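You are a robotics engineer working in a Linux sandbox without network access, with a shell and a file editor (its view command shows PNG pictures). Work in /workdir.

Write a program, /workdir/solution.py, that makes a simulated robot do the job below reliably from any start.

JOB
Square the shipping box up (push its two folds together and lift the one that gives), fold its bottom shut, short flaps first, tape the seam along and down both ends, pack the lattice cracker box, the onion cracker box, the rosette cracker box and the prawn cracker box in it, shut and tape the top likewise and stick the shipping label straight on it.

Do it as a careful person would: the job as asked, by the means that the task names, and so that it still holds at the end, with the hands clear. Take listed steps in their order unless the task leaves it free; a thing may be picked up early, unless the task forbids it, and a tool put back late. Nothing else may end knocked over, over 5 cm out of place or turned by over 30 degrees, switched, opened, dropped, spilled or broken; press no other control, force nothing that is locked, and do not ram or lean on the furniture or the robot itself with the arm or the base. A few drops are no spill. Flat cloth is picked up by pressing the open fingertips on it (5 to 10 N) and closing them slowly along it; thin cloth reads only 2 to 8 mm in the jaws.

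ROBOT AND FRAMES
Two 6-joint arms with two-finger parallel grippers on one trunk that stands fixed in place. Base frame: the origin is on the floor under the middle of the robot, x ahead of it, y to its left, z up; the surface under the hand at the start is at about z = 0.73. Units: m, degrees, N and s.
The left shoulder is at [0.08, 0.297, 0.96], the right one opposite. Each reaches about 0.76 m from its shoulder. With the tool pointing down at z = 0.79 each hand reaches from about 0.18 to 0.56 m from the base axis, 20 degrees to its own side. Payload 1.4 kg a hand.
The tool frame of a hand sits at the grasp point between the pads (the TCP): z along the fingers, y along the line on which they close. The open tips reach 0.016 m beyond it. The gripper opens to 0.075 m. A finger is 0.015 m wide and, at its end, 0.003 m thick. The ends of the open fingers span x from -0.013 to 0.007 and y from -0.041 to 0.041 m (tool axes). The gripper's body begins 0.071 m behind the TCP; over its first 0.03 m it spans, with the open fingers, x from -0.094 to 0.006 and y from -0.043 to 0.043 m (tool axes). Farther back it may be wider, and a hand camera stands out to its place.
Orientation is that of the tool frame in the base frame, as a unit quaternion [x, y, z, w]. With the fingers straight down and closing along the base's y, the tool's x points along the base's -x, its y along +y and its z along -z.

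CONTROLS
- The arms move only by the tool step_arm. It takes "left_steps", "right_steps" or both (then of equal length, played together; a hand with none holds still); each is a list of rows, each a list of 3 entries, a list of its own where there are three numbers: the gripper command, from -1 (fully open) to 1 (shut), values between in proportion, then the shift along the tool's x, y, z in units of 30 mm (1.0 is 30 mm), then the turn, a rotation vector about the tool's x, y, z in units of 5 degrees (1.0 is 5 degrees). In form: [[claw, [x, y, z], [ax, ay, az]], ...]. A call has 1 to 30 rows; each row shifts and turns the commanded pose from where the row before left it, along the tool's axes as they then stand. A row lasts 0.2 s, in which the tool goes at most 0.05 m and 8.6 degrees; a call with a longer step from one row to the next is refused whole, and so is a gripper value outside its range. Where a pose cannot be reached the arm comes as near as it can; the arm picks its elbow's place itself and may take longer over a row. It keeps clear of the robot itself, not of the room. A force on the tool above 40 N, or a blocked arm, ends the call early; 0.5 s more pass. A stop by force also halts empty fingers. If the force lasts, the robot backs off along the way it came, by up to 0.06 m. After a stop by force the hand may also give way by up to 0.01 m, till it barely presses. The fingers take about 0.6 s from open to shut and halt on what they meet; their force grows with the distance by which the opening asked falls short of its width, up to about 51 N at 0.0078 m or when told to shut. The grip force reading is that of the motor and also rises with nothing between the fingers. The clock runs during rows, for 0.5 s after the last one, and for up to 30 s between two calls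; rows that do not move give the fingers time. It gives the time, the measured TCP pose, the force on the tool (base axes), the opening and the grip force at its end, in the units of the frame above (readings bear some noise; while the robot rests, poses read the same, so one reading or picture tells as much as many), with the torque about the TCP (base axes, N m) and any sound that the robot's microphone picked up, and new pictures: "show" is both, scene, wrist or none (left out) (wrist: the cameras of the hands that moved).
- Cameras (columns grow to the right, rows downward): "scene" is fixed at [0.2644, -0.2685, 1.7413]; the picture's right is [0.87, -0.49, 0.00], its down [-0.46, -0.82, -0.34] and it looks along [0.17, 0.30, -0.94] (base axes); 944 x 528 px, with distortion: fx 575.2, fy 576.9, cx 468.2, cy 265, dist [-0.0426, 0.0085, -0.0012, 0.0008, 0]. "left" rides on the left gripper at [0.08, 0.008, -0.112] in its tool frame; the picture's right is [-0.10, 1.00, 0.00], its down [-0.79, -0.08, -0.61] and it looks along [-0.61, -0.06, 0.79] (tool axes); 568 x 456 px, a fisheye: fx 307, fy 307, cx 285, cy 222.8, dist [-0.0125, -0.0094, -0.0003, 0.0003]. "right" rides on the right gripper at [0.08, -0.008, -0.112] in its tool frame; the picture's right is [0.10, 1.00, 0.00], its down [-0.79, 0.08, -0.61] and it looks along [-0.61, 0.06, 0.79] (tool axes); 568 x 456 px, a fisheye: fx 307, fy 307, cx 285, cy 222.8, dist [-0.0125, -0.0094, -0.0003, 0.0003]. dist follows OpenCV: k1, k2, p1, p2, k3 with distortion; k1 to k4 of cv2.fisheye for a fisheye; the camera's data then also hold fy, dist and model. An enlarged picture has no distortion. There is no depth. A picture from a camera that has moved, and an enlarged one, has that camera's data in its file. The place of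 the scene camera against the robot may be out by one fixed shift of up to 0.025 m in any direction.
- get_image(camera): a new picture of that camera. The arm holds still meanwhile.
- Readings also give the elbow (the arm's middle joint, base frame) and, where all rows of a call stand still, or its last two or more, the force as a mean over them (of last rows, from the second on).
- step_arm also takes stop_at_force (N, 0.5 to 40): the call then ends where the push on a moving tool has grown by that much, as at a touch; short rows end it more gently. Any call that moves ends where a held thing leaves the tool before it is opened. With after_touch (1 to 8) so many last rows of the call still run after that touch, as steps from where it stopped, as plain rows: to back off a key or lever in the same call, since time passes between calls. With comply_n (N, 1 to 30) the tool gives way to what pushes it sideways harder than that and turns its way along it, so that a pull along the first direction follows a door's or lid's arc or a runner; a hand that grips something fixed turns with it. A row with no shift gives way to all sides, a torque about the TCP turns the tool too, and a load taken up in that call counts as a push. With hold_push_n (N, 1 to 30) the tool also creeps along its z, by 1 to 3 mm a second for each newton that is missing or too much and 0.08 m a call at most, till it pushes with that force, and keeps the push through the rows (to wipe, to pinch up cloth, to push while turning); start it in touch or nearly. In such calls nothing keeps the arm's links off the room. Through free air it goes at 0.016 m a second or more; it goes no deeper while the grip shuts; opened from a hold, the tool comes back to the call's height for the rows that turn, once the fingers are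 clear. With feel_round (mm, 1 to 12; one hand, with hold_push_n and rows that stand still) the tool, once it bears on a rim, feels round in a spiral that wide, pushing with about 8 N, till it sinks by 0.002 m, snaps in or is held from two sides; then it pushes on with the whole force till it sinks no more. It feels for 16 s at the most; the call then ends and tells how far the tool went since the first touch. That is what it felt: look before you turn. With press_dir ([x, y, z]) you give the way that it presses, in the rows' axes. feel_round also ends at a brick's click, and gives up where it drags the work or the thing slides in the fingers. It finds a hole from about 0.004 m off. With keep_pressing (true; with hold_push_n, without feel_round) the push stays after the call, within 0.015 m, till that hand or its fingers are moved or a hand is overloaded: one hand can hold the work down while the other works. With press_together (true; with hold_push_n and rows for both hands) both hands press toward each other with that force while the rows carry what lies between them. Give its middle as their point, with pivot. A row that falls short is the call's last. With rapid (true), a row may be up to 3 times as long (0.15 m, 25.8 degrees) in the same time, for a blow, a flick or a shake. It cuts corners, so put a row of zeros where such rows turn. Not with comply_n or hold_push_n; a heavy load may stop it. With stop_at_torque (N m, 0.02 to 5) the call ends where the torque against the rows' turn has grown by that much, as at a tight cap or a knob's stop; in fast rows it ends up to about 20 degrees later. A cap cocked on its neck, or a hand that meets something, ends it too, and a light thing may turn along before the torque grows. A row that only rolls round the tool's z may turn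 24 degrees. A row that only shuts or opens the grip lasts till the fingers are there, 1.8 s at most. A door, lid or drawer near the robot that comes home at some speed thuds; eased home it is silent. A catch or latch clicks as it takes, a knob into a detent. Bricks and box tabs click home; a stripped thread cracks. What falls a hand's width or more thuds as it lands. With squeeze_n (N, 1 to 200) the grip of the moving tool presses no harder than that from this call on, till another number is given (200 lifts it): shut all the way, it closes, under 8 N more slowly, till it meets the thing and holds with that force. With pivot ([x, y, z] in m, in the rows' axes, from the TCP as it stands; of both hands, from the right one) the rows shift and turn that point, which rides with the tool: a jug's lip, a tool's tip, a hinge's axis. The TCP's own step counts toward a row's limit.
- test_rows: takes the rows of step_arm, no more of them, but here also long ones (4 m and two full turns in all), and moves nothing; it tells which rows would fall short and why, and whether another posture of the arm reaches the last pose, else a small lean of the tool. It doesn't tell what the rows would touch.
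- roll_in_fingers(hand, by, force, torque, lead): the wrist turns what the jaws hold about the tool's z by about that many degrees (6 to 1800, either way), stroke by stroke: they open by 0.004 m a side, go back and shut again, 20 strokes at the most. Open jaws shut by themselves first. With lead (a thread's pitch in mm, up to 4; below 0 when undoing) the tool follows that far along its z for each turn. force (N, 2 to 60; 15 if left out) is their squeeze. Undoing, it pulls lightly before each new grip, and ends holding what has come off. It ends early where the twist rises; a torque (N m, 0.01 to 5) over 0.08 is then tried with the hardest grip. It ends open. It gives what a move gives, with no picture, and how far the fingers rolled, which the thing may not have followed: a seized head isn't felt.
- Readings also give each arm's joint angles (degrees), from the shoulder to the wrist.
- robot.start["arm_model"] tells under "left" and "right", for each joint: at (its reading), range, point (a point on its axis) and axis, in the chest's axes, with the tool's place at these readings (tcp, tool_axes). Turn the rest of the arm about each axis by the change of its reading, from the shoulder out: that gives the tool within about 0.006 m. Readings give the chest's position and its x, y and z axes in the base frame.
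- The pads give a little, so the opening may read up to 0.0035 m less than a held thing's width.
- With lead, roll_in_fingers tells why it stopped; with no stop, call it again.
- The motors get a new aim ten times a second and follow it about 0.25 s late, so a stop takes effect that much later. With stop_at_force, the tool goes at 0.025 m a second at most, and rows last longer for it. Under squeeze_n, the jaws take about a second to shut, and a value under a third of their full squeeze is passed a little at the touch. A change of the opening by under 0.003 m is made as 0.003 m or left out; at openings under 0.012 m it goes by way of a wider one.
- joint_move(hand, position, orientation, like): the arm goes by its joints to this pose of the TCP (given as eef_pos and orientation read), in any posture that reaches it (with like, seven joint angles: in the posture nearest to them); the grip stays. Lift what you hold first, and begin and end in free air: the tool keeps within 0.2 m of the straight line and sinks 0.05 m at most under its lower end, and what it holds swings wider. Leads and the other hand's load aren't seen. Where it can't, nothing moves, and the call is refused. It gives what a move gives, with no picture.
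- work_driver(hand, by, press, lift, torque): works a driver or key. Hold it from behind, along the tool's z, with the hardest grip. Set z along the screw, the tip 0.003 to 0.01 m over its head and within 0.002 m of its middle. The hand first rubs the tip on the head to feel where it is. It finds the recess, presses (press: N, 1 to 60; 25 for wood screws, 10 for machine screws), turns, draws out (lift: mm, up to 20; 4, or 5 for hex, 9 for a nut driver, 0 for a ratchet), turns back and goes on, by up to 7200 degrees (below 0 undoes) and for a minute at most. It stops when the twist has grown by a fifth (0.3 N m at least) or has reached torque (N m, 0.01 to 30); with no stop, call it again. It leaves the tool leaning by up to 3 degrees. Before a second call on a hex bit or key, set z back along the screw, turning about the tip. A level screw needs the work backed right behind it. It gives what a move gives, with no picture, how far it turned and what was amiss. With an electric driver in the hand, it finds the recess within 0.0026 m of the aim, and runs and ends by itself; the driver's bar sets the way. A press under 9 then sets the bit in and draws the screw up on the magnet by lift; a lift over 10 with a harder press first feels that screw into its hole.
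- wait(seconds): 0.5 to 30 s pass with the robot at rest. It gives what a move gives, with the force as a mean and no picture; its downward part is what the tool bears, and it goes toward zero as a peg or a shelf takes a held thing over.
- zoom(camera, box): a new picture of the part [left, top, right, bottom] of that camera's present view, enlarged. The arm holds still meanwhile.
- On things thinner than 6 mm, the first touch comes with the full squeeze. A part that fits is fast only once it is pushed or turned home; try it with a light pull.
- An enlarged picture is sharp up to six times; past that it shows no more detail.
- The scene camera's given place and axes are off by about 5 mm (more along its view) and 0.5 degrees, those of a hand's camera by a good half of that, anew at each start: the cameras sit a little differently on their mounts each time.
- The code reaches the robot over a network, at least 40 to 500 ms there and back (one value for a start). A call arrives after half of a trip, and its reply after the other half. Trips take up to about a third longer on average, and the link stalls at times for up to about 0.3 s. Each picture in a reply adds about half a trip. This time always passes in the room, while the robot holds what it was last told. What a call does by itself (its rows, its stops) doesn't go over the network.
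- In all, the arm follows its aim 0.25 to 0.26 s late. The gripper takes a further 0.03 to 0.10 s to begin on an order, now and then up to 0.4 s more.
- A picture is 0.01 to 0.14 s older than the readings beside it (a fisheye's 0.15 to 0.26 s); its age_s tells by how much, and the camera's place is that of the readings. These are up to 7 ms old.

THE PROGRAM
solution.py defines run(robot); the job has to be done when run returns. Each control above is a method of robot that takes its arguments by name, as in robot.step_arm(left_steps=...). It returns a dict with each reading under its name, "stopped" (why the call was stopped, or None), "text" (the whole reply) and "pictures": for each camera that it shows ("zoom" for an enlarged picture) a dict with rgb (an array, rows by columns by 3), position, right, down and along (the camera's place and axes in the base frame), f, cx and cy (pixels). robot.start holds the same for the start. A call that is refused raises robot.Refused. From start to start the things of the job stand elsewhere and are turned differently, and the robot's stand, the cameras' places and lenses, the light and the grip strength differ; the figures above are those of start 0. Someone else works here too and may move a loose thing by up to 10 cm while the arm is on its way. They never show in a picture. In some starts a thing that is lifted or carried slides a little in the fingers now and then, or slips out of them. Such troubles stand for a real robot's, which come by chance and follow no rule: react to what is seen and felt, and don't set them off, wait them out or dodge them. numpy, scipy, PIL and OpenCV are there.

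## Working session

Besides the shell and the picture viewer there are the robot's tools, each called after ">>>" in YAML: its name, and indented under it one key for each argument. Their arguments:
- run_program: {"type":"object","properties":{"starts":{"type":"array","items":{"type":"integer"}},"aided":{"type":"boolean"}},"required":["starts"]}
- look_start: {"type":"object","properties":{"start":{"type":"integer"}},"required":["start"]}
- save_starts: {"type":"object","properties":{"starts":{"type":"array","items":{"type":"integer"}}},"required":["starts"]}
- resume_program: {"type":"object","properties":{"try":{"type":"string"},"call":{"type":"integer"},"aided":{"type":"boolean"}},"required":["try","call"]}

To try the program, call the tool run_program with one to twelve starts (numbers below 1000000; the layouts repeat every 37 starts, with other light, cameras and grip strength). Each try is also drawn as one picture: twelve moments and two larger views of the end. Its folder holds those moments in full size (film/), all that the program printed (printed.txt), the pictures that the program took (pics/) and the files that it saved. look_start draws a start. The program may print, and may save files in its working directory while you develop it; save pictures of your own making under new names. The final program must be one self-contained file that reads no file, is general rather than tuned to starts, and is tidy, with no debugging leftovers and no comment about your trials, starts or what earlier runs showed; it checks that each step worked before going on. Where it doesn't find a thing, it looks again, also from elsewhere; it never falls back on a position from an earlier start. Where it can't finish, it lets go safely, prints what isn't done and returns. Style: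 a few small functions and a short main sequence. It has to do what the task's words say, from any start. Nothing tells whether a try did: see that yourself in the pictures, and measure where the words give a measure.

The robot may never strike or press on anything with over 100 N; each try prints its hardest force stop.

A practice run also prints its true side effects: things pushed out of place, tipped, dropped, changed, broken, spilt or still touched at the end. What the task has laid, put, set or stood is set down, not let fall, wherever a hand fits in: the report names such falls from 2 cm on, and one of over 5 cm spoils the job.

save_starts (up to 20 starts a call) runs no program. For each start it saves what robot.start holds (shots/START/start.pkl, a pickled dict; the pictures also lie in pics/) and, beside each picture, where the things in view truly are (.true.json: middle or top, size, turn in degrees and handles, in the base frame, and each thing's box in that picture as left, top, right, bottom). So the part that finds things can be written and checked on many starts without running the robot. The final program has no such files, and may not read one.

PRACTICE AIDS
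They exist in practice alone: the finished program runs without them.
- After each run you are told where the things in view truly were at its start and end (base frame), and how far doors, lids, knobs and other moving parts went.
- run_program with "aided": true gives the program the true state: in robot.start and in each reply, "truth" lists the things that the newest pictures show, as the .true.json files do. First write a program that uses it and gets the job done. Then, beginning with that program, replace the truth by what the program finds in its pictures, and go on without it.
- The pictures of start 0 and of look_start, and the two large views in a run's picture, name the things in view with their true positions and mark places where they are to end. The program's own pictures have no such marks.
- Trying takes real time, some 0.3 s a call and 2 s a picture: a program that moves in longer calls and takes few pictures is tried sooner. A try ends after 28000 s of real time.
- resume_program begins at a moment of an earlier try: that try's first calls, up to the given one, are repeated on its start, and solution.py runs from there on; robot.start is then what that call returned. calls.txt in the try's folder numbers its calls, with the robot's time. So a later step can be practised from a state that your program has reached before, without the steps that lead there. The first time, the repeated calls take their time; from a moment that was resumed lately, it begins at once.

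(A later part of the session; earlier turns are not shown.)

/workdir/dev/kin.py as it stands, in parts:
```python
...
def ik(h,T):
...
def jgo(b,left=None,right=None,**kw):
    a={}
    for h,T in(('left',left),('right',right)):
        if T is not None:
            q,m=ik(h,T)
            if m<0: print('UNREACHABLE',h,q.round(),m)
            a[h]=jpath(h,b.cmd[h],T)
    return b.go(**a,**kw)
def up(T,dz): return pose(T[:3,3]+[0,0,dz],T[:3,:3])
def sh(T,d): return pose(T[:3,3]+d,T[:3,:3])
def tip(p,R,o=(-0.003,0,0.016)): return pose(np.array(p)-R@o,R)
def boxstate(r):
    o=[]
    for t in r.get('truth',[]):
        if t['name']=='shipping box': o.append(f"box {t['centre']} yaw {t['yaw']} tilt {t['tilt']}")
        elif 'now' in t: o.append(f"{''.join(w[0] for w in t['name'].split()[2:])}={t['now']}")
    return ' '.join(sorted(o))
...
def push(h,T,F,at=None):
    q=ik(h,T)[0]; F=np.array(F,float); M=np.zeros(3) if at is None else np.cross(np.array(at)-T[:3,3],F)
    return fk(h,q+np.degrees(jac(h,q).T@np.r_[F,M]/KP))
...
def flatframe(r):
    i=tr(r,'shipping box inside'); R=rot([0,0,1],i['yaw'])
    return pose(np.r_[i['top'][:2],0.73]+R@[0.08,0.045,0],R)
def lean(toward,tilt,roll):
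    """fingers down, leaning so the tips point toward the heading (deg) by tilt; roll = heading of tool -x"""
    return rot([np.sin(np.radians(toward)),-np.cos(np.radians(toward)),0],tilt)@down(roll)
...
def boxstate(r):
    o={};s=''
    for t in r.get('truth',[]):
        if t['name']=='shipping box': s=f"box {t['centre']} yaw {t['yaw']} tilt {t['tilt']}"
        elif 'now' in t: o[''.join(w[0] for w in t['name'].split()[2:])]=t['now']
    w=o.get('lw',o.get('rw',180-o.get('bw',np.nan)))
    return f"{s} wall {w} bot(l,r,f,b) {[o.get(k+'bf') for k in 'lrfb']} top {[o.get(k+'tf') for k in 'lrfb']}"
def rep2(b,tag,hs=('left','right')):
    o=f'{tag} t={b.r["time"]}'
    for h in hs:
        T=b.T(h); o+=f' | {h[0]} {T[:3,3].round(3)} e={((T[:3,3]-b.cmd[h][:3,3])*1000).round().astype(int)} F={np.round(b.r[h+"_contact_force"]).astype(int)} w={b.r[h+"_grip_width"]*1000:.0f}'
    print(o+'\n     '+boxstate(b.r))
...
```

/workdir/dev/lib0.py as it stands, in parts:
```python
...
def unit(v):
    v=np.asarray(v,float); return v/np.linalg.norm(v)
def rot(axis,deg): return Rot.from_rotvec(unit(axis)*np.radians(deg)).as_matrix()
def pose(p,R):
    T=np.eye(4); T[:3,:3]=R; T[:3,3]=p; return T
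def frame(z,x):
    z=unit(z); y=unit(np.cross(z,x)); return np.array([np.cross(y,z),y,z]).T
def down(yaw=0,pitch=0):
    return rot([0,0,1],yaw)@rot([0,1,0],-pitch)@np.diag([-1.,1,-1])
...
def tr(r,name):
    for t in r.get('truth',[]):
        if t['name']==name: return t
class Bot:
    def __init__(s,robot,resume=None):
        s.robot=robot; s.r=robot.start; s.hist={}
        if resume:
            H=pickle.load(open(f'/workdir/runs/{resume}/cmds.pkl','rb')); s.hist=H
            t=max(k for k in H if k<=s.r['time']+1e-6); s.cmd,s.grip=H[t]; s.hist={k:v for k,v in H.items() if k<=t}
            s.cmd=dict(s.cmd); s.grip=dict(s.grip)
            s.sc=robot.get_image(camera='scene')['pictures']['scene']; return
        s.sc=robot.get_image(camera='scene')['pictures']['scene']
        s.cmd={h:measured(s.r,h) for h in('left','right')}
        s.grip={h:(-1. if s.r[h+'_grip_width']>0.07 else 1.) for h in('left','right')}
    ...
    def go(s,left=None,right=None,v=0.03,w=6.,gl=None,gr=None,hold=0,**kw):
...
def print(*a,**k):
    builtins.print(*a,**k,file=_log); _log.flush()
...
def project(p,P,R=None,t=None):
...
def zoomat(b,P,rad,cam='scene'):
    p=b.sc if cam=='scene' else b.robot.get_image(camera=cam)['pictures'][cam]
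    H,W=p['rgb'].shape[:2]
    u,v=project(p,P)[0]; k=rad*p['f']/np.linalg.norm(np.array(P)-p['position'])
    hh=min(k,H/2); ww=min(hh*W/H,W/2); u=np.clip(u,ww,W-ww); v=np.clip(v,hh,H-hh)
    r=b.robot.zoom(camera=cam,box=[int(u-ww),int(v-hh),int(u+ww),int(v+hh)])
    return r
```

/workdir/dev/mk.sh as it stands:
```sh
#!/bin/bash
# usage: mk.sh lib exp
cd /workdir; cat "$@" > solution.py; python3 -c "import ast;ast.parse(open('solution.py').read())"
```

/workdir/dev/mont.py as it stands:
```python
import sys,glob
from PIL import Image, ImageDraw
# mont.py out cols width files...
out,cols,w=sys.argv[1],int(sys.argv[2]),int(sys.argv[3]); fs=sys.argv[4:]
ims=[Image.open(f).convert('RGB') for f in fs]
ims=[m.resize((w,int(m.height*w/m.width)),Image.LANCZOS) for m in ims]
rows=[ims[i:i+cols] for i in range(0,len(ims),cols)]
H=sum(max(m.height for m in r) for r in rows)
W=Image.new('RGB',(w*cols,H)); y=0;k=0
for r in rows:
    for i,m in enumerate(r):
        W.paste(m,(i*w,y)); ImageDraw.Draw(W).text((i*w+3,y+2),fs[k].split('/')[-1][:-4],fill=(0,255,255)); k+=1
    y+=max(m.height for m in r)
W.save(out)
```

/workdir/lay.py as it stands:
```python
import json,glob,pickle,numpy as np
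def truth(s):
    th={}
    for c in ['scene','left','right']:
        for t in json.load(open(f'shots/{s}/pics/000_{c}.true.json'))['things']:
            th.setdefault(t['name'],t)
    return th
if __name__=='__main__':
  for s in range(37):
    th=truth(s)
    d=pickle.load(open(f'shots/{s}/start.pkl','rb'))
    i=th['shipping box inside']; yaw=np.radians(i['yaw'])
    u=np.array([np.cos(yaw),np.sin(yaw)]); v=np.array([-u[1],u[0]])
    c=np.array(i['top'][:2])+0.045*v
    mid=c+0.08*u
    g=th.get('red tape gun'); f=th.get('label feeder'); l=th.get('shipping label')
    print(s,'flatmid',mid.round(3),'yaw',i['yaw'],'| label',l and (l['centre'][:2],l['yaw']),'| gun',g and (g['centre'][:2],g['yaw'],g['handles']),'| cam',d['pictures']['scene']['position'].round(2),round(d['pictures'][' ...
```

```bash
cd /workdir; cat > dev/last.sh <<'E'
#!/bin/bash
# last.sh [n pics] [cols] [width] [pattern]: log + montage of the latest run
cd /workdir; d=$(ls -d runs/* | tail -1); echo $d; cut -c1-${W:-200} $d/log.txt | tail -${L:-70}; grep -i -A6 "traceback" $d/printed.txt | head -20
python3 dev/mont.py pics/a.png ${2:-3} ${3:-520} $(ls $d/pics/*${4:-}.png | tail -${1:-3})
E
chmod +x dev/last.sh; dev/last.sh
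```

```text
runs/016_start25
(array([16.5851, 71.6565, 54.2347, 45.9415, 52.7579, 13.3412]), np.float64(25.47396414794069)) (array([-19.7535,  60.3034,  73.1183,  56.0297,  56.1424, -16.6362]), np.float64(31.97033816202159))
down t=6.6 | l [0.503 0.058 0.749] e=[4 3 9] F=[-1  0  1] w=0 | r [ 0.456 -0.356  0.757] e=[ 0 -2  4] F=[1 0 1] w=40
     box [0.487, -0.078, 0.732] yaw -96.0 tilt 0 wall 2.0 bot(l,r,f,b) [0.0, None, 0.0, 0.0] top [0.0, None, 0.0, 0.0]
4 t=8.9 | l [0.496 0.036 0.749] e=[6 6 8] F=[-3  3  2] w=0 | r [ 0.458 -0.335  0.757] e=[  1 -15  -2] F=[ 1 -4  0] w=40
     box [0.487, -0.08, 0.732] yaw -96.0 tilt 0 wall 2.0 bot(l,r,f,b) [0.0, None, 0.0, 0.0] top [0.0, None, 0.0, 0.0]
10 t=10.9 | l [0.496 0.033 0.749] e=[13 29 -3] F=[-2  8  3] w=0 | r [ 0.458 -0.333  0.758] e=[  4 -37 -11] F=[-1 -8  0] w=41
     box [0.487, -0.079, 0.732] yaw -96.0 tilt 0 wall 2.0 bot(l,r,f,b) [0.0, None, 0.0, 0.0] top [0.0, None, 0.0, 0.0]
12 t=13.0 | l [0.496 0.033 0.75 ] e=[15 37 -6] F=[-1 10  3] w=0 | r [ 0.459 -0.332  0.777] e=[  5 -44 -20] F=[  0 -10  -1] w=41
     box [0.487, -0.079, 0.738] yaw -95.0 tilt 3 wall 2.0 bot(l,r,f,b) [0.0, None, 0.0, 0.0] top [0.0, None, 0.0, 0.0]
22 t=15.4 | l [0.492 0.022 0.751] e=[ 29  65 -26] F=[ 1 16  1] w=0 | r [ 0.455 -0.306  0.793] e=[  6 -57 -22] F=[  0 -17   2] w=41
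     box [0.482, -0.085, 0.749] yaw -96.0 tilt 9 wall 2.0 bot(l,r,f,b) [0.0, None, 0.0, -0.0] top [0.0, None, 0.0, -0.0]
26 t=17.4 | l [0.488 0.012 0.753] e=[ 33  70 -33] F=[ 6 16  2] w=0 | r [ 0.455 -0.282  0.812] e=[  8 -47 -11] F=[ -1 -16   4] w=41
     box [0.48, -0.094, 0.76] yaw -96.0 tilt 15 wall 2.0 bot(l,r,f,b) [0.0, None, 0.0, -0.0] top [0.0, None, 0.3, 0.0]
30 t=19.2 | l [0.487 0.01  0.753] e=[ 41  82 -42] F=[ 6 20  2] w=0 | r [ 0.456 -0.28   0.816] e=[ 10 -59 -15] F=[ -1 -20   5] w=41
     box [0.481, -0.093, 0.76] yaw -96.0 tilt 15 wall 2.0 bot(l,r,f,b) [0.0, None, 0.0, -0.0] top [0.0, None, 0.3, 0.0]
34 t=21.1 | l [0.487 0.009 0.753] e=[ 50  93 -51] F=[ 0 25  1] w=0 | r [ 0.455 -0.278  0.821] e=[ 12 -69 -18] F=[ -4 -23   6] w=41
     box [0.48, -0.093, 0.762] yaw -96.0 tilt 16 wall 2.0 bot(l,r,f,b) [0.0, None, 0.0, -0.0] top [0.0, None, 0.3, 0.0]
STOPPED stopped in row 7 (right hand): the held thing left the tool; the commanded pose is now the measured one
15 t=24.1 | l [0.488 0.019 0.75 ] e=[0 0 0] F=[0 1 1] w=0 | r [ 0.455 -0.285  0.816] e=[0 0 0] F=[ 0 -3  1] w=40
     box [0.48, -0.094, 0.761] yaw -96.0 tilt 16 wall 2.0 bot(l,r,f,b) [0.0, None, -0.0, -0.0] top [0.0, None, 0.3, 0.0]
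25 t=25.3 | l [0.488 0.015 0.751] e=[2 3 3] F=[-1  1  0] w=0 | r [ 0.459 -0.285  0.832] e=[1 3 0] F=[ 0 -1  0] w=41
     box [0.481, -0.095, 0.767] yaw -95.0 tilt 19 wall 2.0 bot(l,r,f,b) [0.0, None, -0.0, -0.0] top [0.0, None, 0.3, 0.0]
40 t=26.8 | l [0.49  0.018 0.75 ] e=[ 0 -6  8] F=[0 0 1] w=0 | r [ 0.46  -0.276  0.856] e=[-1  2 -7] F=[-1  0 -1] w=40
     box [0.482, -0.092, 0.775] yaw -95.0 tilt 23 wall 2.0 bot(l,r,f,b) [0.0, None, -0.0, -0.0] top [0.0, None, 0.3, 0.0]
STOPPED stopped in row 3 (right hand): the held thing left the tool; the commanded pose is now the measured one
60 t=28.6 | l [0.49  0.02  0.749] e=[0 0 0] F=[0 0 0] w=0 | r [ 0.464 -0.262  0.88 ] e=[0 0 0] F=[ 0 -1  0] w=40
     box [0.483, -0.087, 0.783] yaw -95.0 tilt 28 wall 2.0 bot(l,r,f,b) [0.0, None, -0.0, -0.0] top [0.0, None, 0.3, 0.0]
80 t=30.5 | l [0.493 0.03  0.748] e=[2 1 8] F=[0 3 4] w=0 | r [ 0.473 -0.239  0.894] e=[  4 -41  13] F=[ -1 -12   8] w=41
     box [0.489, -0.071, 0.789] yaw -95.0 tilt 32 wall 2.0 bot(l,r,f,b) [0.0, None, -0.0, -0.0] top [-0.0, None, 0.3, 0.0]
STOPPED stopped in row 7 (right hand): the held thing left the tool; the commanded pose is now the measured one
left off t=32.6 | l [0.484 0.102 0.793] e=[0 0 0] F=[ 2 -1 -2] w=0 | r [ 0.474 -0.201  0.892] e=[ 5 -4 11] F=[1 0 1] w=40
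     box [0.483, -0.023, 0.786] yaw -93.0 tilt 30 wall 2.0 bot(l,r,f,b) [0.1, None, -0.1, 0.0] top [0.0, None, 0.3, 0.0]
95 t=38.2 | l [0.331 0.248 0.949] e=[ 1 -2 -1] F=[1 0 1] w=0 | r [ 0.474 -0.164  0.895] e=[ 1 -6 12] F=[-2 -1  0] w=40
     box [0.486, 0.017, 0.787] yaw -93.0 tilt 31 wall 2.0 bot(l,r,f,b) [0.1, None, -0.1, 0.0] top [0.0, None, 0.3, 0.0]
110 t=39.7 | l [0.33  0.249 0.949] e=[ 0 -1 -1] F=[2 0 1] w=0 | r [ 0.483 -0.122  0.9  ] e=[ 6  1 28] F=[-3 -2  2] w=41
     box [0.496, 0.057, 0.789] yaw -94.0 tilt 32 wall 2.0 bot(l,r,f,b) [0.1, None, -0.1, 0.0] top [0.1, None, 0.3, 0.0]
125 t=41.2 | l [0.33  0.249 0.949] e=[ 0 -1 -1] F=[1 0 0] w=0 | r [ 0.489 -0.083  0.899] e=[ 8  9 43] F=[-5 -4  5] w=42
     box [0.502, 0.096, 0.789] yaw -94.0 tilt 32 wall 2.0 bot(l,r,f,b) [0.1, None, -0.1, 0.0] top [0.1, None, 0.3, 0.0]
140 t=43.2 | l [0.33  0.249 0.949] e=[ 0 -1 -1] F=[2 0 0] w=0 | r [ 0.49  -0.074  0.897] e=[ 8 -5 64] F=[ -5 -10  10] w=42
     box [0.505, 0.105, 0.789] yaw -94.0 tilt 31 wall 2.0 bot(l,r,f,b) [0.1, None, -0.1, 0.0] top [1.5, None, -1.2, 0.0]
STOPPED stopped in row 10 (right hand): the held thing left the tool; the commanded pose is now the measured one
back t=46.9 | l [0.33  0.248 0.949] e=[ 0 -2 -1] F=[-1 -1  0] w=0 | r [ 0.48  -0.165  0.903] e=[0 0 0] F=[-1  1  1] w=39
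     box [0.495, 0.015, 0.79] yaw -94.0 tilt 32 wall 2.0 bot(l,r,f,b) [None, -0.0, -0.1, 0.0] top [None, -0.0, -1.2, 0.0]
rel t=48.8 | l [0.33  0.248 0.949] e=[ 0 -2 -1] F=[0 1 0] w=0 | r [ 0.473 -0.214  0.941] e=[ -2   0 -12] F=[ 0  0 -2] w=39
     box [0.491, 0.009, 0.785] yaw -94.0 tilt 29 wall 2.0 bot(l,r,f,b) [0.1, -0.0, -0.1, 0.0] top [None, -0.0, -1.2, 0.0]
box [0.491, 0.009, 0.785] yaw -94.0 tilt 29 wall 2.0 bot(l,r,f,b) [0.1, -0.0, -0.1, 0.0] top [None, -0.0, -1.2, 0.0]
```

View /workdir/pics/a.png

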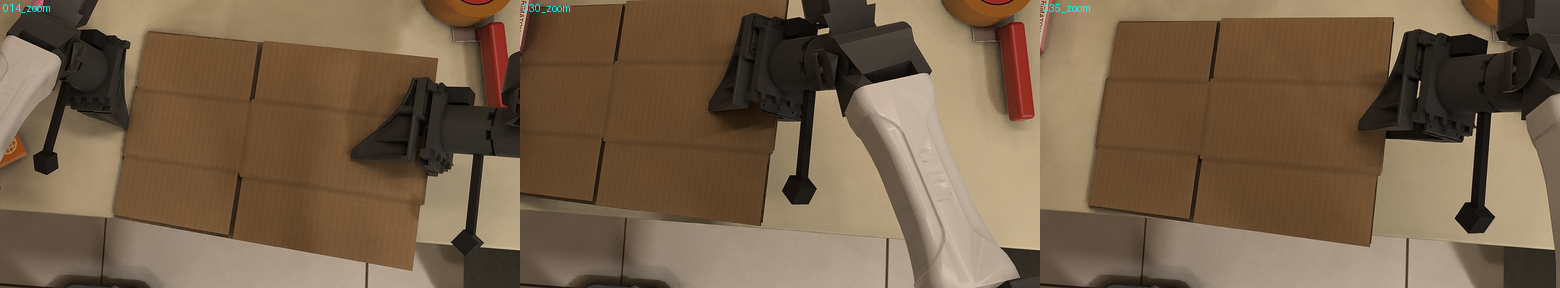

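```bash
cd /workdir
cat > /tmp/top.py <<'E'
import os,sys; os.chdir('/tmp'); sys.path.insert(0,'/workdir')
exec(open('/workdir/dev/lib0.py').read()); os.chdir('/workdir')
from lay import truth
S=0.005; xs=np.arange(1.0,-0.1,-S); ys=np.arange(0.65,-0.8,-S)
X,Y=np.meshgrid(xs,ys,indexing='ij'); tiles=[]
for s in map(int,sys.argv[1:]):
    p=pickle.load(open(f'shots/{s}/start.pkl','rb'))['pictures']['scene']
    uv=project(p,np.c_[X.ravel(),Y.ravel(),np.full(X.size,0.73)]).astype(np.float32).reshape(*X.shape,2)
    im=cv2.remap(cv2.GaussianBlur(p['rgb'],(0,0),1),uv[...,0],uv[...,1],cv2.INTER_LINEAR)
    px=lambda x,y:(int((0.65-y)/S),int((1.0-x)/S))
    for y in(0.3,-0.3): cv2.circle(im,px(0.06,y),3,(255,0,0),-1)
    for x in(0.2,0.4,0.6):
        for y in (-0.4,-0.2,0,0.2): cv2.circle(im,px(x,y),1,(0,255,255),-1)
    cv2.putText(im,str(s),(3,14),0,0.5,(0,255,0),1); tiles.append(im)
while len(tiles)%5: tiles.append(tiles[0]*0)
Image.fromarray(np.vstack([np.hstack(tiles[i:i+5]) for i in range(0,len(tiles),5)])).save('pics/a.png')
E
python3 /tmp/top.py 0 1 2 3 4 6 7 8 9 10 11 12 18 19 21 22 23 25 28 29 31 34 35 36 24
```

```text
(no output)
```

View /workdir/pics/a.png

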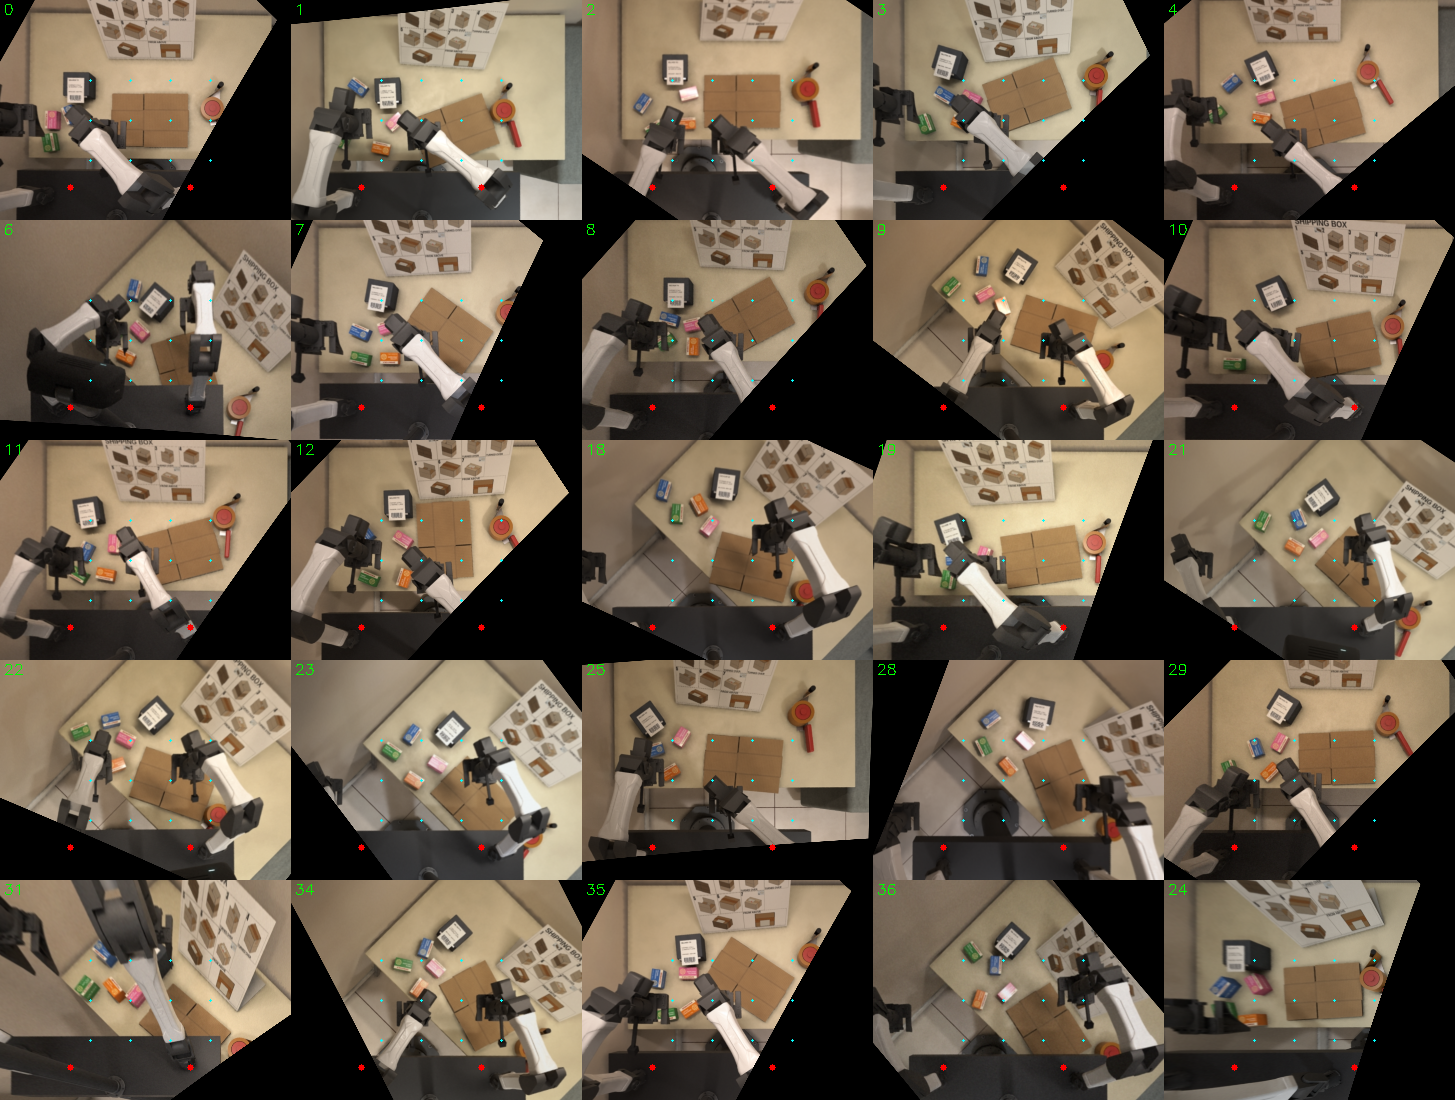

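```bash
cd /workdir; cat > dev/e12.py <<'E'
def fl(r,n):
    t=tr(r,'shipping box '+n+' flap'); return np.array(t['pivot']),np.array(t['axis'])
def run(robot):
    b=Bot(robot); F=flatframe(robot.start); yaw=tr(robot.start,'shipping box inside')['yaw']
    P=lambda *p: F[:3,:3]@p+F[:3,3]; V=lambda *p: F[:3,:3]@p
    RL=lambda l: lean(yaw,l,yaw+90); RR=lean(yaw+180,22,yaw)
    o=(0.006,0,0.016); ol=(-0.003,0,0.016)
    L=tip(P(-0.205,0,0.001),RL(38),ol); R=tip(P(0.205,0,0.001),RR,o)
    jgo(b,left=up(L,0.08),right=up(R,0.08),gl=1,gr=-1)
    b.go(left=up(L,-0.004),right=up(R,-0.004),v=0.015); rep2(b,'down')
    L=lambda l: tip(P(-0.192,0,0),RL(l),ol); R=tip(P(0.19,0,0),RR,o)
    for f,z in[(4,0),(10,0),(12,0.025),(22,0.025),(26,0.025),(30,0.025),(33,0.025)]:
        b.go(left=push('left',L(38),V(f,0,-2)),right=push('right',up(R,z),V(-f,0,0)),v=0.008,hold=2); rep2(b,f)
        if tr(b.r,'shipping box left wall') and tr(b.r,'shipping box left wall')['now']>6: break
    def arc(a,fu):
        t=np.radians(a); return push('right',tip(P(0.03+0.162*np.cos(t),0,0.162*np.sin(t)-0.012),RR,o),V(-fu,0,0))
    for a,f,l in[(15,14,38),(25,8,38),(40,5,42),(60,4,48),(80,4,52),(95,4,55),(108,4,55)]:
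        b.go(left=push('left',L(l),V(f,0,-2)),right=arc(a,f),v=0.015); rep2(b,a)
    zoomat(b,P(0,0,0),0.2)
    b.go(right=[arc(a,0) for a in(90,70,50,35)],v=0.02); rep2(b,'back')
    b.go(right=sh(b.cmd['right'],V(0.04,0,0.05)),left=sh(L(45),V(-0.03,0,0.1)),v=0.015); rep2(b,'rel')
    jgo(b,left=pose([0.3,0.25,0.97],down(0,20)),right=pose([0.25,-0.4,0.97],down(0,20)))
    r=zoomat(b,P(0,0,0),0.2); print(boxstate(r)); print(fl(r,'back bottom'))
E
dev/mk.sh dev/lib0.py dev/kin.py dev/gun.py dev/e12.py
```

```text
(no output)
```

>>> run_program:
  starts: [25]
  aided: true

```text
start 25: the program ran to its end; ended at 40 s after 19 calls; force stops 0; side effects: none; picture: runs/017_start25/film.png
truly, at the start (base frame, m): shipping box middle [0.487, -0.078, 0.732], turned -96.0 degrees; lattice cracker box middle [0.438, 0.198, 0.749], turned -59.0 degrees; shipping box inside top [0.443, -0.074, 0.813], turned -96.0 degrees; onion cracker box middle [0.428, 0.38, 0.749], turned -116.0 degrees; rosette cracker box middle [0.608, 0.143, 0.749], turned 148.0 degrees; prawn cracker box middle [0.547, 0.274, 0.749], turned -74.0 degrees; shipping label middle [0.665, 0.283, 0.805], turned -54.0 degrees; shipping box left bottom flap middle [0.403, -0.04, 0.738], turned to 0.0 degrees (shut 90.0, open 0.0); shipping box front bottom flap middle [0.396, -0.069, 0.732], turned to 0.0 degrees (shut 90.0, open 0.0); shipping box back bottom flap middle [0.381, -0.229, 0.741], turned to 0.0 degrees (shut 90.0, open 0.0); shipping box left wall middle [0.49, -0.048, 0.738], turned to 2.0 degrees (shut 90.0, open 0.0); shipping box back wall middle [0.472, -0.238, 0.741], turned to 178.0 degrees (shut 90.0, open 0.0); label feeder middle [0.686, 0.298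, 0.767], turned -54.0 degrees; shipping box left top flap middle [0.577, -0.057, 0.738], turned to 0.0 degrees (shut 90.0, open 0.0); shipping box front top flap middle [0.578, -0.087, 0.732], turned to 0.0 degrees (shut 90.0, open 0.0); shipping box back top flap middle [0.562, -0.247, 0.741], turned to 0.0 degrees (shut 90.0, open 0.0)
truly, at the end (base frame, m): shipping box middle [0.485, -0.077, 0.732], turned -100.0 degrees; lattice cracker box middle [0.438, 0.198, 0.749], turned -59.0 degrees; shipping box inside top [0.441, -0.069, 0.813], turned -100.0 degrees; onion cracker box middle [0.428, 0.38, 0.749], turned -116.0 degrees; rosette cracker box middle [0.612, 0.147, 0.749], turned 149.0 degrees; prawn cracker box middle [0.547, 0.274, 0.749], turned -74.0 degrees; shipping label middle [0.665, 0.283, 0.805], turned -54.0 degrees; shipping box right bottom flap middle [0.368, -0.238, 0.774], turned to -0.0 degrees (shut 90.0, open 0.0); shipping box back bottom flap middle [0.372, -0.195, 0.82], turned to 0.0 degrees (shut 90.0, open 0.0); shipping box right wall middle [0.454, -0.253, 0.774], turned to 32.0 degrees (shut 90.0, open 0.0); shipping box back wall middle [0.462, -0.21, 0.82], turned to 148.0 degrees (shut 90.0, open 0.0); shipping box left bottom flap middle [0.406, -0.019, 0.778], turned to 0.0 degrees (shut 90.0, open 0.0); shipping box right top flap middle [0.541, -0.268, 0.774], turned to -0.0 degrees (shut 90.0, open 0.0); shipping box back top flap middle [0.552, -0.226, 0.82], turned to 0.3 degrees (shut 90.0, open 0.0); shipping box left wall middle [0.493, -0.034, 0.778], turned to 32.0 degrees (shut 90.0, open 0.0); shipping box front bottom flap middle [0.395, -0.061, 0.732], turned to 0.6 degrees (shut 90.0, open 0.0)
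truly, parts that move: shipping box left bottom flap turns from 90 (shut) to 0 (open) degrees: 0 at the start, 0 to 0 on the way, 0 at the end; shipping box front bottom flap turns from 90 (shut) to 0 (open) degrees: 0 at the start, 0 to 0.6 on the way, 0.6 at the end; shipping box back bottom flap turns from 90 (shut) to 0 (open) degrees: 0 at the start, 0 to 0 on the way, 0 at the end; shipping box left wall turns from 90 (shut) to 0 (open) degrees: 2 at the start, 2 to 110.1 on the way, 32 at the end; shipping box back wall turns from 90 (shut) to 0 (open) degrees: 178 at the start, 69.9 to 178 on the way, 148 at the end; shipping box left top flap turns from 90 (shut) to 0 (open) degrees: 0 at the start, 0 to 0 on the way, 0 at the end; shipping box front top flap turns from 90 (shut) to 0 (open) degrees: 0 at the start, 0 to 0.1 on the way, 0.1 at the end; shipping box back top flap turns from 90 (shut) to 0 (open) degrees: 0 at the start, 0 to 0.3 on the way, 0.3 at the end
```

```bash
cd /workdir; dev/last.sh 2 2 520 | sed 's/bot(l.*//'
```

```text
runs/017_start25
down t=8.2 | l [0.502 0.057 0.749] e=[3 1 9] F=[-1  0  1] w=0 | r [ 0.458 -0.375  0.747] e=[ 1 -1  8] F=[ 0 -1  4] w=75
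     box [0.487, -0.078, 0.732] yaw -96.0 tilt 0 wall 2.0 
4 t=10.4 | l [0.497 0.038 0.749] e=[6 8 8] F=[-2  4  2] w=0 | r [ 0.458 -0.355  0.748] e=[  2 -14   1] F=[ 1 -4  1] w=75
     box [0.488, -0.078, 0.732] yaw -96.0 tilt 0 wall 2.0 
10 t=12.5 | l [0.496 0.035 0.749] e=[13 31 -3] F=[-1  8  3] w=0 | r [ 0.458 -0.353  0.748] e=[  7 -36  -7] F=[  0 -10   1] w=75
     box [0.488, -0.077, 0.732] yaw -96.0 tilt 0 wall 2.0 
12 t=14.5 | l [0.496 0.034 0.749] e=[16 39 -7] F=[-2 10  3] w=0 | r [ 0.457 -0.351  0.765] e=[  7 -43 -17] F=[  0 -11  -1] w=75
     box [0.488, -0.077, 0.736] yaw -96.0 tilt 2 wall 2.0 
22 t=17.0 | l [0.495 0.031 0.75 ] e=[ 32  74 -26] F=[ 0 19  3] w=0 | r [ 0.456 -0.347  0.77 ] e=[ 14 -76 -28] F=[ -3 -19   1] w=75
     box [0.488, -0.077, 0.732] yaw -96.0 tilt 0 wall 9.3 
15 t=18.4 | l [0.496 0.034 0.75 ] e=[ 19  46 -10] F=[ 4 10  3] w=0 | r [ 0.456 -0.348  0.772] e=[  7 -51 -19] F=[ -1 -14   0] w=75
     box [0.488, -0.077, 0.732] yaw -96.0 tilt 0 wall 10.1 
25 t=19.7 | l [0.496 0.036 0.75 ] e=[10 24  2] F=[3 6 3] w=0 | r [ 0.458 -0.347  0.795] e=[  3 -35 -14] F=[-3 -9  0] w=75
     box [0.487, -0.077, 0.738] yaw -97.0 tilt 3 wall 10.6 
40 t=21.1 | l [0.498 0.042 0.748] e=[ 8 15  7] F=[2 4 3] w=0 | r [ 0.464 -0.336  0.829] e=[  4 -34 -12] F=[-1 -8  1] w=75
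     box [0.486, -0.073, 0.747] yaw -99.0 tilt 8 wall 10.8 
60 t=22.8 | l [0.498 0.044 0.748] e=[ 8 11 10] F=[2 4 5] w=0 | r [ 0.471 -0.288  0.871] e=[  5 -24  -5] F=[ 0 -6  2] w=75
     box [0.487, -0.074, 0.732] yaw -99.0 tilt 0 wall 51.7 
80 t=24.4 | l [0.5   0.044 0.747] e=[10  9 11] F=[1 3 3] w=0 | r [ 0.478 -0.222  0.902] e=[  7 -10   6] F=[ 2 -3  4] w=75
     box [0.488, -0.076, 0.733] yaw -101.0 tilt 1 wall 79.9 
95 t=25.8 | l [0.5   0.044 0.746] e=[10  9 12] F=[-3  4  4] w=0 | r [ 0.482 -0.174  0.905] e=[ 6 -5  6] F=[-2 -2  1] w=75
     box [0.487, -0.076, 0.734] yaw -102.0 tilt 1 wall 98.0 
108 t=27.3 | l [0.5   0.044 0.746] e=[10  9 12] F=[-1  3  2] w=0 | r [ 0.484 -0.138  0.9  ] e=[ 4 -4  8] F=[ 0 -3  2] w=75
     box [0.485, -0.076, 0.734] yaw -102.0 tilt 1 wall 110.1 
back t=31.2 | l [0.5   0.043 0.746] e=[10  8 12] F=[-1  1  2] w=0 | r [ 0.462 -0.331  0.831] e=[1 1 8] F=[1 0 0] w=75
     box [0.485, -0.077, 0.732] yaw -100.0 tilt 0 wall 32.0 
rel t=33.6 | l [0.498 0.072 0.831] e=[ -3  -3 -10] F=[ 1  0 -2] w=0 | r [ 0.454 -0.367  0.866] e=[-3  5 -7] F=[-1  0 -2] w=75
     box [0.485, -0.077, 0.732] yaw -100.0 tilt 0 wall 32.0 
box [0.485, -0.077, 0.732] yaw -100.0 tilt 0 wall 32.0 
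(array([ 0.412, -0.202,  0.82 ]), array([-0.17, -0.99,  0.  ]))
```

View /workdir/pics/a.png

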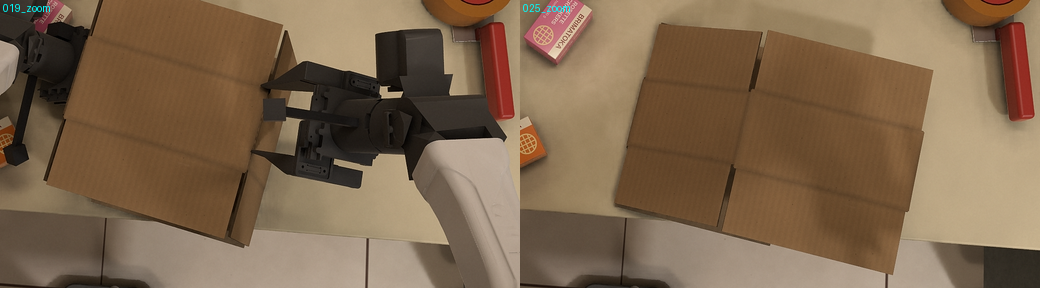

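```bash
cd /workdir; grep -n " 27.3 s" runs/017_start25/calls.txt; cat > dev/e13.py <<'E'
def run(robot):
    b=Bot(robot,'017_start25'); yaw=-100; F=pose([0.472,-0.155,0.73],rot([0,0,1],yaw))
    P=lambda *p: F[:3,:3]@p+F[:3,3]; V=lambda *p: F[:3,:3]@p
    RR=lean(-96+180,22,-96); o=(0.006,0,0.016)
    def arc(a,fu):
        t=np.radians(a); return push('right',tip(P(0.03+0.162*np.cos(t),0,0.162*np.sin(t)-0.012),RR,o),V(-fu,0,0))
    for k in range(3):
        b.r=robot.wait(seconds=10); print(b.r['right_mean force'],b.r['left_mean force'],boxstate(b.r))
    b.go(right=[arc(a,0) for a in(90,70,50,35)],v=0.02); rep2(b,'back')
    b.r=robot.wait(seconds=10); rep2(b,'w')
    b.go(right=[arc(a,4) for a in(50,70,90,108,120)],v=0.02); rep2(b,'again')
    b.go(right=[arc(a,0) for a in(108,90,70,50,35)],v=0.02); rep2(b,'back')
E
dev/mk.sh dev/lib0.py dev/kin.py dev/gun.py dev/e13.py
```

```text
14:14 27.3 s step_arm
```

>>> resume_program:
  try: "runs/017_start25"
  call: 14
  aided: true

```text
start 25: the program ran to its end; ended at 82 s after 8 calls; force stops 0; side effects: order carton right top is still touched; picture: runs/018_start25/film.png
truly, at the start (base frame, m): shipping box middle [0.487, -0.078, 0.732], turned -96.0 degrees; lattice cracker box middle [0.438, 0.198, 0.749], turned -59.0 degrees; shipping box inside top [0.443, -0.074, 0.813], turned -96.0 degrees; onion cracker box middle [0.428, 0.38, 0.749], turned -116.0 degrees; rosette cracker box middle [0.608, 0.143, 0.749], turned 148.0 degrees; prawn cracker box middle [0.547, 0.274, 0.749], turned -74.0 degrees; shipping label middle [0.665, 0.283, 0.805], turned -54.0 degrees; shipping box left bottom flap middle [0.403, -0.04, 0.738], turned to 0.0 degrees (shut 90.0, open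 0.0); shipping box front bottom flap middle [0.396, -0.069, 0.732], turned to 0.0 degrees (shut 90.0, open 0.0); shipping box back bottom flap middle [0.381, -0.229, 0.741], turned to 0.0 degrees (shut 90.0, open 0.0); shipping box left wall middle [0.49, -0.048, 0.738], turned to 2.0 degrees (shut 90.0, open 0.0); shipping box back wall middle [0.472, -0.238, 0.741], turned to 178.0 degrees (shut 90.0, open 0.0); label feeder middle [0.686, 0.298, 0.767], turned -54.0 degrees; shipping box left top flap middle [0.577, -0.057, 0.738], turned to 0.0 degrees (shut 90.0, open 0.0); shipping box front top flap middle [0.578, -0.087, 0.732], turned to 0.0 degrees (shut 90.0, open 0.0); shipping box back top flap middle [0.562, -0.247, 0.741], turned to 0.0 degrees (shut 90.0, open 0.0)
truly, at the end (base frame, m): shipping box middle [0.475, -0.077, 0.739], turned -100.0 degrees; lattice cracker box middle [0.438, 0.198, 0.749], turned -59.0 degrees; shipping box inside top [0.43, -0.075, 0.82], turned -100.0 degrees; onion cracker box middle [0.428, 0.38, 0.749], turned -116.0 degrees; rosette cracker box middle [0.612, 0.147, 0.749], turned 149.0 degrees; prawn cracker box middle [0.547, 0.274, 0.749], turned -74.0 degrees; shipping label middle [0.665, 0.283, 0.805], turned -54.0 degrees; shipping box left wall middle [0.482, -0.032, 0.795], turned to 38.6 degrees (shut 90.0, open 0.0); shipping box right wall middle [0.445, -0.251, 0.778], turned to 38.6 degrees (shut 90.0, open 0.0); shipping box right top flap middle [0.532, -0.265, 0.778], turned to -0.1 degrees (shut 90.0, open 0.0); shipping box back wall middle [0.453, -0.206, 0.834], turned to 141.4 degrees (shut 90.0, open 0.0); shipping box left top flap middle [0.568, -0.047, 0.795], turned to 0.0 degrees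 (shut 90.0, open 0.0); shipping box left bottom flap middle [0.396, -0.018, 0.795], turned to 0.0 degrees (shut 90.0, open 0.0); shipping box right bottom flap middle [0.359, -0.236, 0.778], turned to -0.0 degrees (shut 90.0, open 0.0); shipping box back top flap middle [0.543, -0.221, 0.834], turned to 0.3 degrees (shut 90.0, open 0.0); shipping box front top flap middle [0.565, -0.092, 0.74], turned to 1.3 degrees (shut 90.0, open 0.0)
truly, parts that move: shipping box left bottom flap turns from 90 (shut) to 0 (open) degrees: 0 at the start, 0 to 0 on the way, 0 at the end; shipping box front bottom flap turns from 90 (shut) to 0 (open) degrees: 0 at the start, 0 to 0.6 on the way, 0.6 at the end; shipping box back bottom flap turns from 90 (shut) to 0 (open) degrees: 0 at the start, 0 to 0 on the way, 0 at the end; shipping box left wall turns from 90 (shut) to 0 (open) degrees: 2 at the start, 2 to 127.9 on the way, 38.6 at the end; shipping box back wall turns from 90 (shut) to 0 (open) degrees: 178 at the start, 52.1 to 178 on the way, 141.4 at the end; shipping box left top flap turns from 90 (shut) to 0 (open) degrees: 0 at the start, 0 to 0 on the way, 0 at the end; shipping box front top flap turns from 90 (shut) to 0 (open) degrees: 0 at the start, 0 to 1.3 on the way, 1.3 at the end; shipping box back top flap turns from 90 (shut) to 0 (open) degrees: 0 at the start, 0 to 0.3 on the way, 0.3 at the end
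```

```bash
cd /workdir; dev/last.sh 1 1 520 | sed 's/bot(l.*//'
```

```text
runs/018_start25
[-0.17, -1.2, 1.29] [-0.36, 4.04, 3.52] box [0.485, -0.076, 0.734] yaw -102.0 tilt 1 wall 110.4 
[-0.39, -1.14, 1.19] [0.55, 4.08, 3.74] box [0.485, -0.076, 0.734] yaw -103.0 tilt 1 wall 110.7 
[-0.91, -1.08, 0.95] [0.48, 4.09, 3.86] box [0.485, -0.076, 0.734] yaw -103.0 tilt 1 wall 110.8 
back t=63.7 | l [0.5   0.04  0.746] e=[ 9  5 12] F=[0 0 1] w=0 | r [ 0.448 -0.326  0.832] e=[5 1 8] F=[0 0 1] w=75
     box [0.478, -0.077, 0.735] yaw -100.0 tilt 2 wall 37.2 
w t=74.6 | l [0.499 0.039 0.746] e=[ 8  3 12] F=[0 3 3] w=0 | r [ 0.448 -0.327  0.831] e=[5 0 7] F=[1 0 1] w=75
     box [0.478, -0.077, 0.736] yaw -100.0 tilt 2 wall 36.8 
again t=78.3 | l [0.499 0.039 0.746] e=[ 8  3 12] F=[1 2 2] w=0 | r [ 0.482 -0.114  0.88 ] e=[  0 -14   0] F=[-3 -3  1] w=75
     box [0.478, -0.085, 0.74] yaw -99.0 tilt 4 wall 127.9 
back t=82.2 | l [0.499 0.039 0.746] e=[ 8  3 12] F=[0 2 2] w=0 | r [ 0.446 -0.326  0.831] e=[4 0 7] F=[1 0 2] w=75
     box [0.475, -0.077, 0.739] yaw -99.0 tilt 4 wall 38.6 
```

```bash
cd /workdir
cat > dev/steps.py <<'E'
Z=np.array([0,0,1.])
def fl(r,n):
    t=tr(r,'shipping box '+n+' flap'); return np.array(t['pivot']),unit(t['axis'])
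def rep3(b,tag,hs=('left','right')):
    o=f'{tag} t={b.r["time"]}'
    for h in hs:
        T=b.T(h); o+=f' {h[0]}{T[:3,3].round(3)} F{np.round(b.r[h+"_contact_force"]).astype(int)}'
    s=boxstate(b.r).replace('None','-').replace('(l,r,f,b)','')
    import re; print(o,re.sub(r'(\d)\.\d(?=[,\] ])',r'\1',s))
def open_box(b):
    F=flatframe(b.robot.start); yaw=tr(b.robot.start,'shipping box inside')['yaw']
    P=lambda *p: F[:3,:3]@p+F[:3,3]; V=lambda *p: F[:3,:3]@p
    RL=lambda l: lean(yaw,l,yaw+90); RR=lean(yaw+180,22,yaw)
    o=(0.006,0,0.016); ol=(-0.003,0,0.016)
    L=tip(P(-0.205,0,0.001),RL(38),ol); R=tip(P(0.205,0,0.001),RR,o)
    jgo(b,left=up(L,0.08),right=up(R,0.08),gl=1,gr=-1)
    b.go(left=up(L,-0.004),right=up(R,-0.004),v=0.015)
    L=lambda l: tip(P(-0.192,0,0),RL(l),ol); R=tip(P(0.19,0,0),RR,o)
    for f,z in[(4,0),(10,0),(12,0.025),(22,0.025),(26,0.025),(30,0.025),(33,0.025)]:
        b.go(left=push('left',L(38),V(f,0,-2)),right=push('right',up(R,z),V(-f,0,0)),v=0.008,hold=2)
        if tr(b.r,'shipping box left wall') and tr(b.r,'shipping box left wall')['now']>6: break
    rep3(b,f)
    def arc(a,fu):
        t=np.radians(a); return push('right',tip(P(0.03+0.162*np.cos(t),0,0.162*np.sin(t)-0.012),RR,o),V(-fu,0,0))
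    S=[(15,14,38),(25,12,38),(40,8,40),(60,5,42),(80,4,45),(95,4,45)]
    b.go(left=[push('left',L(l),V(f,0,-2)) for a,f,l in S],right=[arc(a,f) for a,f,l in S],v=0.015); rep3(b,'open')
    b.go(right=[arc(a,0) for a in(80,60,45,30)],v=0.02)
    b.go(right=sh(b.cmd['right'],V(0.04,0,0.05)),left=sh(L(45),V(-0.03,0,0.1)),v=0.015)
    jgo(b,left=pose([0.3,0.25,0.97],down(0,20)),right=pose([0.25,-0.4,0.97],down(0,20)))
    b.r=b.robot.get_image(camera='scene'); rep3(b,'rest')
def flapframe(p,ex,ez): return pose(p,frame(ez,ex))
E
cat > dev/e14.py <<'E'
def run(robot):
    b=Bot(robot); open_box(b)
    p,u=fl(b.r,'back bottom'); u=unit([u[0],u[1],0]); v=np.cross(Z,u)
    HE=pose([-0.01,0,-0.05],rot([0,1,0],-30))
    g=np.radians(35); E=flapframe(p,u,v*np.cos(g)-Z*np.sin(g)); T=E@HE; print(ik('right',T))
    jgo(b,right=sh(T,-0.09*v-0.01*Z),gr=-1); b.go(right=sh(T,-0.012*Z),v=0.015,show='both'); rep3(b,'at',['right'])
    b.go(right=T,gr=1,hold=3,show='both'); rep3(b,'grip',['right']); print(b.r['right_grip_width'])
    E1=flapframe(p+0.12*Z,u,v*np.cos(1.3)-Z*np.sin(1.3)); E2=flapframe([0.38,-0.2,0.94],[-1,0,0],-Z)
    b.go(right=E1@HE,v=0.015,w=4,show='scene'); rep3(b,'up',['right'])
    b.go(right=E2@HE,v=0.015,w=5); rep3(b,'turned',['right'])
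    b.go(right=up(E2@HE,-0.03),v=0.01,show='both'); rep3(b,'down',['right'])
    for n in('back','front','left','right'):
        try: print(n,fl(b.r,n+' bottom'))
        except: pass
E
dev/mk.sh dev/lib0.py dev/kin.py dev/gun.py dev/steps.py dev/e14.py
```

```text
(no output)
```

>>> run_program:
  starts: [4]
  aided: true

```text
start 4: the program crashed; ended at 32 s after 15 calls; force stops 0; side effects: none; picture: runs/019_start4/film.png
truly, at the start (base frame, m): shipping box middle [0.415, -0.058, 0.732], turned -75.0 degrees; lattice cracker box middle [0.433, 0.164, 0.749], turned -99.0 degrees; shipping box inside top [0.372, -0.07, 0.813], turned -75.0 degrees; onion cracker box middle [0.453, 0.389, 0.749], turned -52.0 degrees; rosette cracker box middle [0.537, 0.143, 0.749], turned -73.0 degrees; prawn cracker box middle [0.607, 0.312, 0.749], turned -49.0 degrees; shipping label middle [0.648, 0.145, 0.805], turned -66.0 degrees; shipping box left bottom flap middle [0.323, -0.052, 0.738], turned to 0.0 degrees (shut 90.0, open 0.0); shipping box front bottom flap middle [0.327, -0.083, 0.732], turned to 0.0 degrees (shut 90.0, open 0.0); shipping box left wall middle [0.407, -0.029, 0.738], turned to 2.0 degrees (shut 90.0, open 0.0); shipping box back bottom flap middle [0.369, -0.237, 0.741], turned to 0.0 degrees (shut 90.0, open 0.0); shipping box left top flap middle [0.491, -0.006, 0.738], turned to 0.0 degrees (shut 90.0, open 0.0); shipping box front top flap middle [0.503, -0.034, 0.732], turned to 0.0 degrees (shut 90.0, open 0.0); shipping box back wall middle [0.457, -0.212, 0.741], turned to 178.0 degrees (shut 90.0, open 0.0); label feeder middle [0.672, 0.156, 0.767], turned -66.0 degrees; shipping box back top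 flap middle [0.546, -0.188, 0.741], turned to 0.0 degrees (shut 90.0, open 0.0)
truly, at the end (base frame, m): shipping box middle [0.408, -0.015, 0.732], turned -79.0 degrees; lattice cracker box middle [0.433, 0.164, 0.749], turned -99.0 degrees; shipping box inside top [0.364, -0.023, 0.813], turned -79.0 degrees; onion cracker box middle [0.453, 0.389, 0.749], turned -52.0 degrees; rosette cracker box middle [0.537, 0.143, 0.749], turned -73.0 degrees; prawn cracker box middle [0.607, 0.312, 0.749], turned -49.0 degrees; shipping label middle [0.648, 0.145, 0.805], turned -66.0 degrees; shipping box right bottom flap middle [0.357, -0.218, 0.735], turned to -0.0 degrees (shut 90.0, open 0.0); shipping box left bottom flap middle [0.316, -0.002, 0.738], turned to 0.0 degrees (shut 90.0, open 0.0); shipping box left wall middle [0.402, 0.014, 0.738], turned to 2.0 degrees (shut 90.0, open 0.0); shipping box back bottom flap middle [0.348, -0.189, 0.741], turned to 0.0 degrees (shut 90.0, open 0.0); shipping box front bottom flap middle [0.318, -0.032, 0.732], turned to 0.0 degrees (shut 90.0, open 0.0); shipping box left top flap middle [0.488, 0.031, 0.738], turned to 0.0 degrees (shut 90.0, open 0.0); shipping box back wall middle [0.437, -0.172, 0.741], turned to 178.0 degrees (shut 90.0, open 0.0); shipping box front top flap middle [0.497, 0.002, 0.732], turned to 0.0 degrees (shut 90.0, open 0.0); label feeder middle [0.672, 0.156, 0.767], turned -66.0 degrees
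truly, parts that move: shipping box left bottom flap turns from 90 (shut) to 0 (open) degrees: 0 at the start, 0 to 0 on the way, 0 at the end; shipping box front bottom flap turns from 90 (shut) to 0 (open) degrees: 0 at the start, 0 to 0 on the way, 0 at the end; shipping box left wall turns from 90 (shut) to 0 (open) degrees: 2 at the start, 2 to 2 on the way, 2 at the end; shipping box back bottom flap turns from 90 (shut) to 0 (open) degrees: 0 at the start, 0 to 0 on the way, 0 at the end; shipping box left top flap turns from 90 (shut) to 0 (open) degrees: 0 at the start, 0 to 0 on the way, 0 at the end; shipping box front top flap turns from 90 (shut) to 0 (open) degrees: 0 at the start, 0 to 0 on the way, 0 at the end; shipping box back wall turns from 90 (shut) to 0 (open) degrees: 178 at the start, 178 to 178 on the way, 178 at the end; shipping box back top flap turns from 90 (shut) to 0 (open) degrees: 0 at the start, 0 to 0 on the way, 0 at the end
Traceback (most recent call last):
  File "solution.py", line 246, in run
    b=Bot(robot); open_box(b)
                  ~~~~~~~~^^^
  File "solution.py", line 243, in open_box
    b.r=b.robot.get_image(camera='scene'); rep3(b,'rest')
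                                           ~~~~^^^^^^^^^^
  File "solution.py", line 218, in rep3
    o=f'{tag} t={b.r["time"]}'
                 ~~~^^^^^^^^
KeyError: 'time'
```

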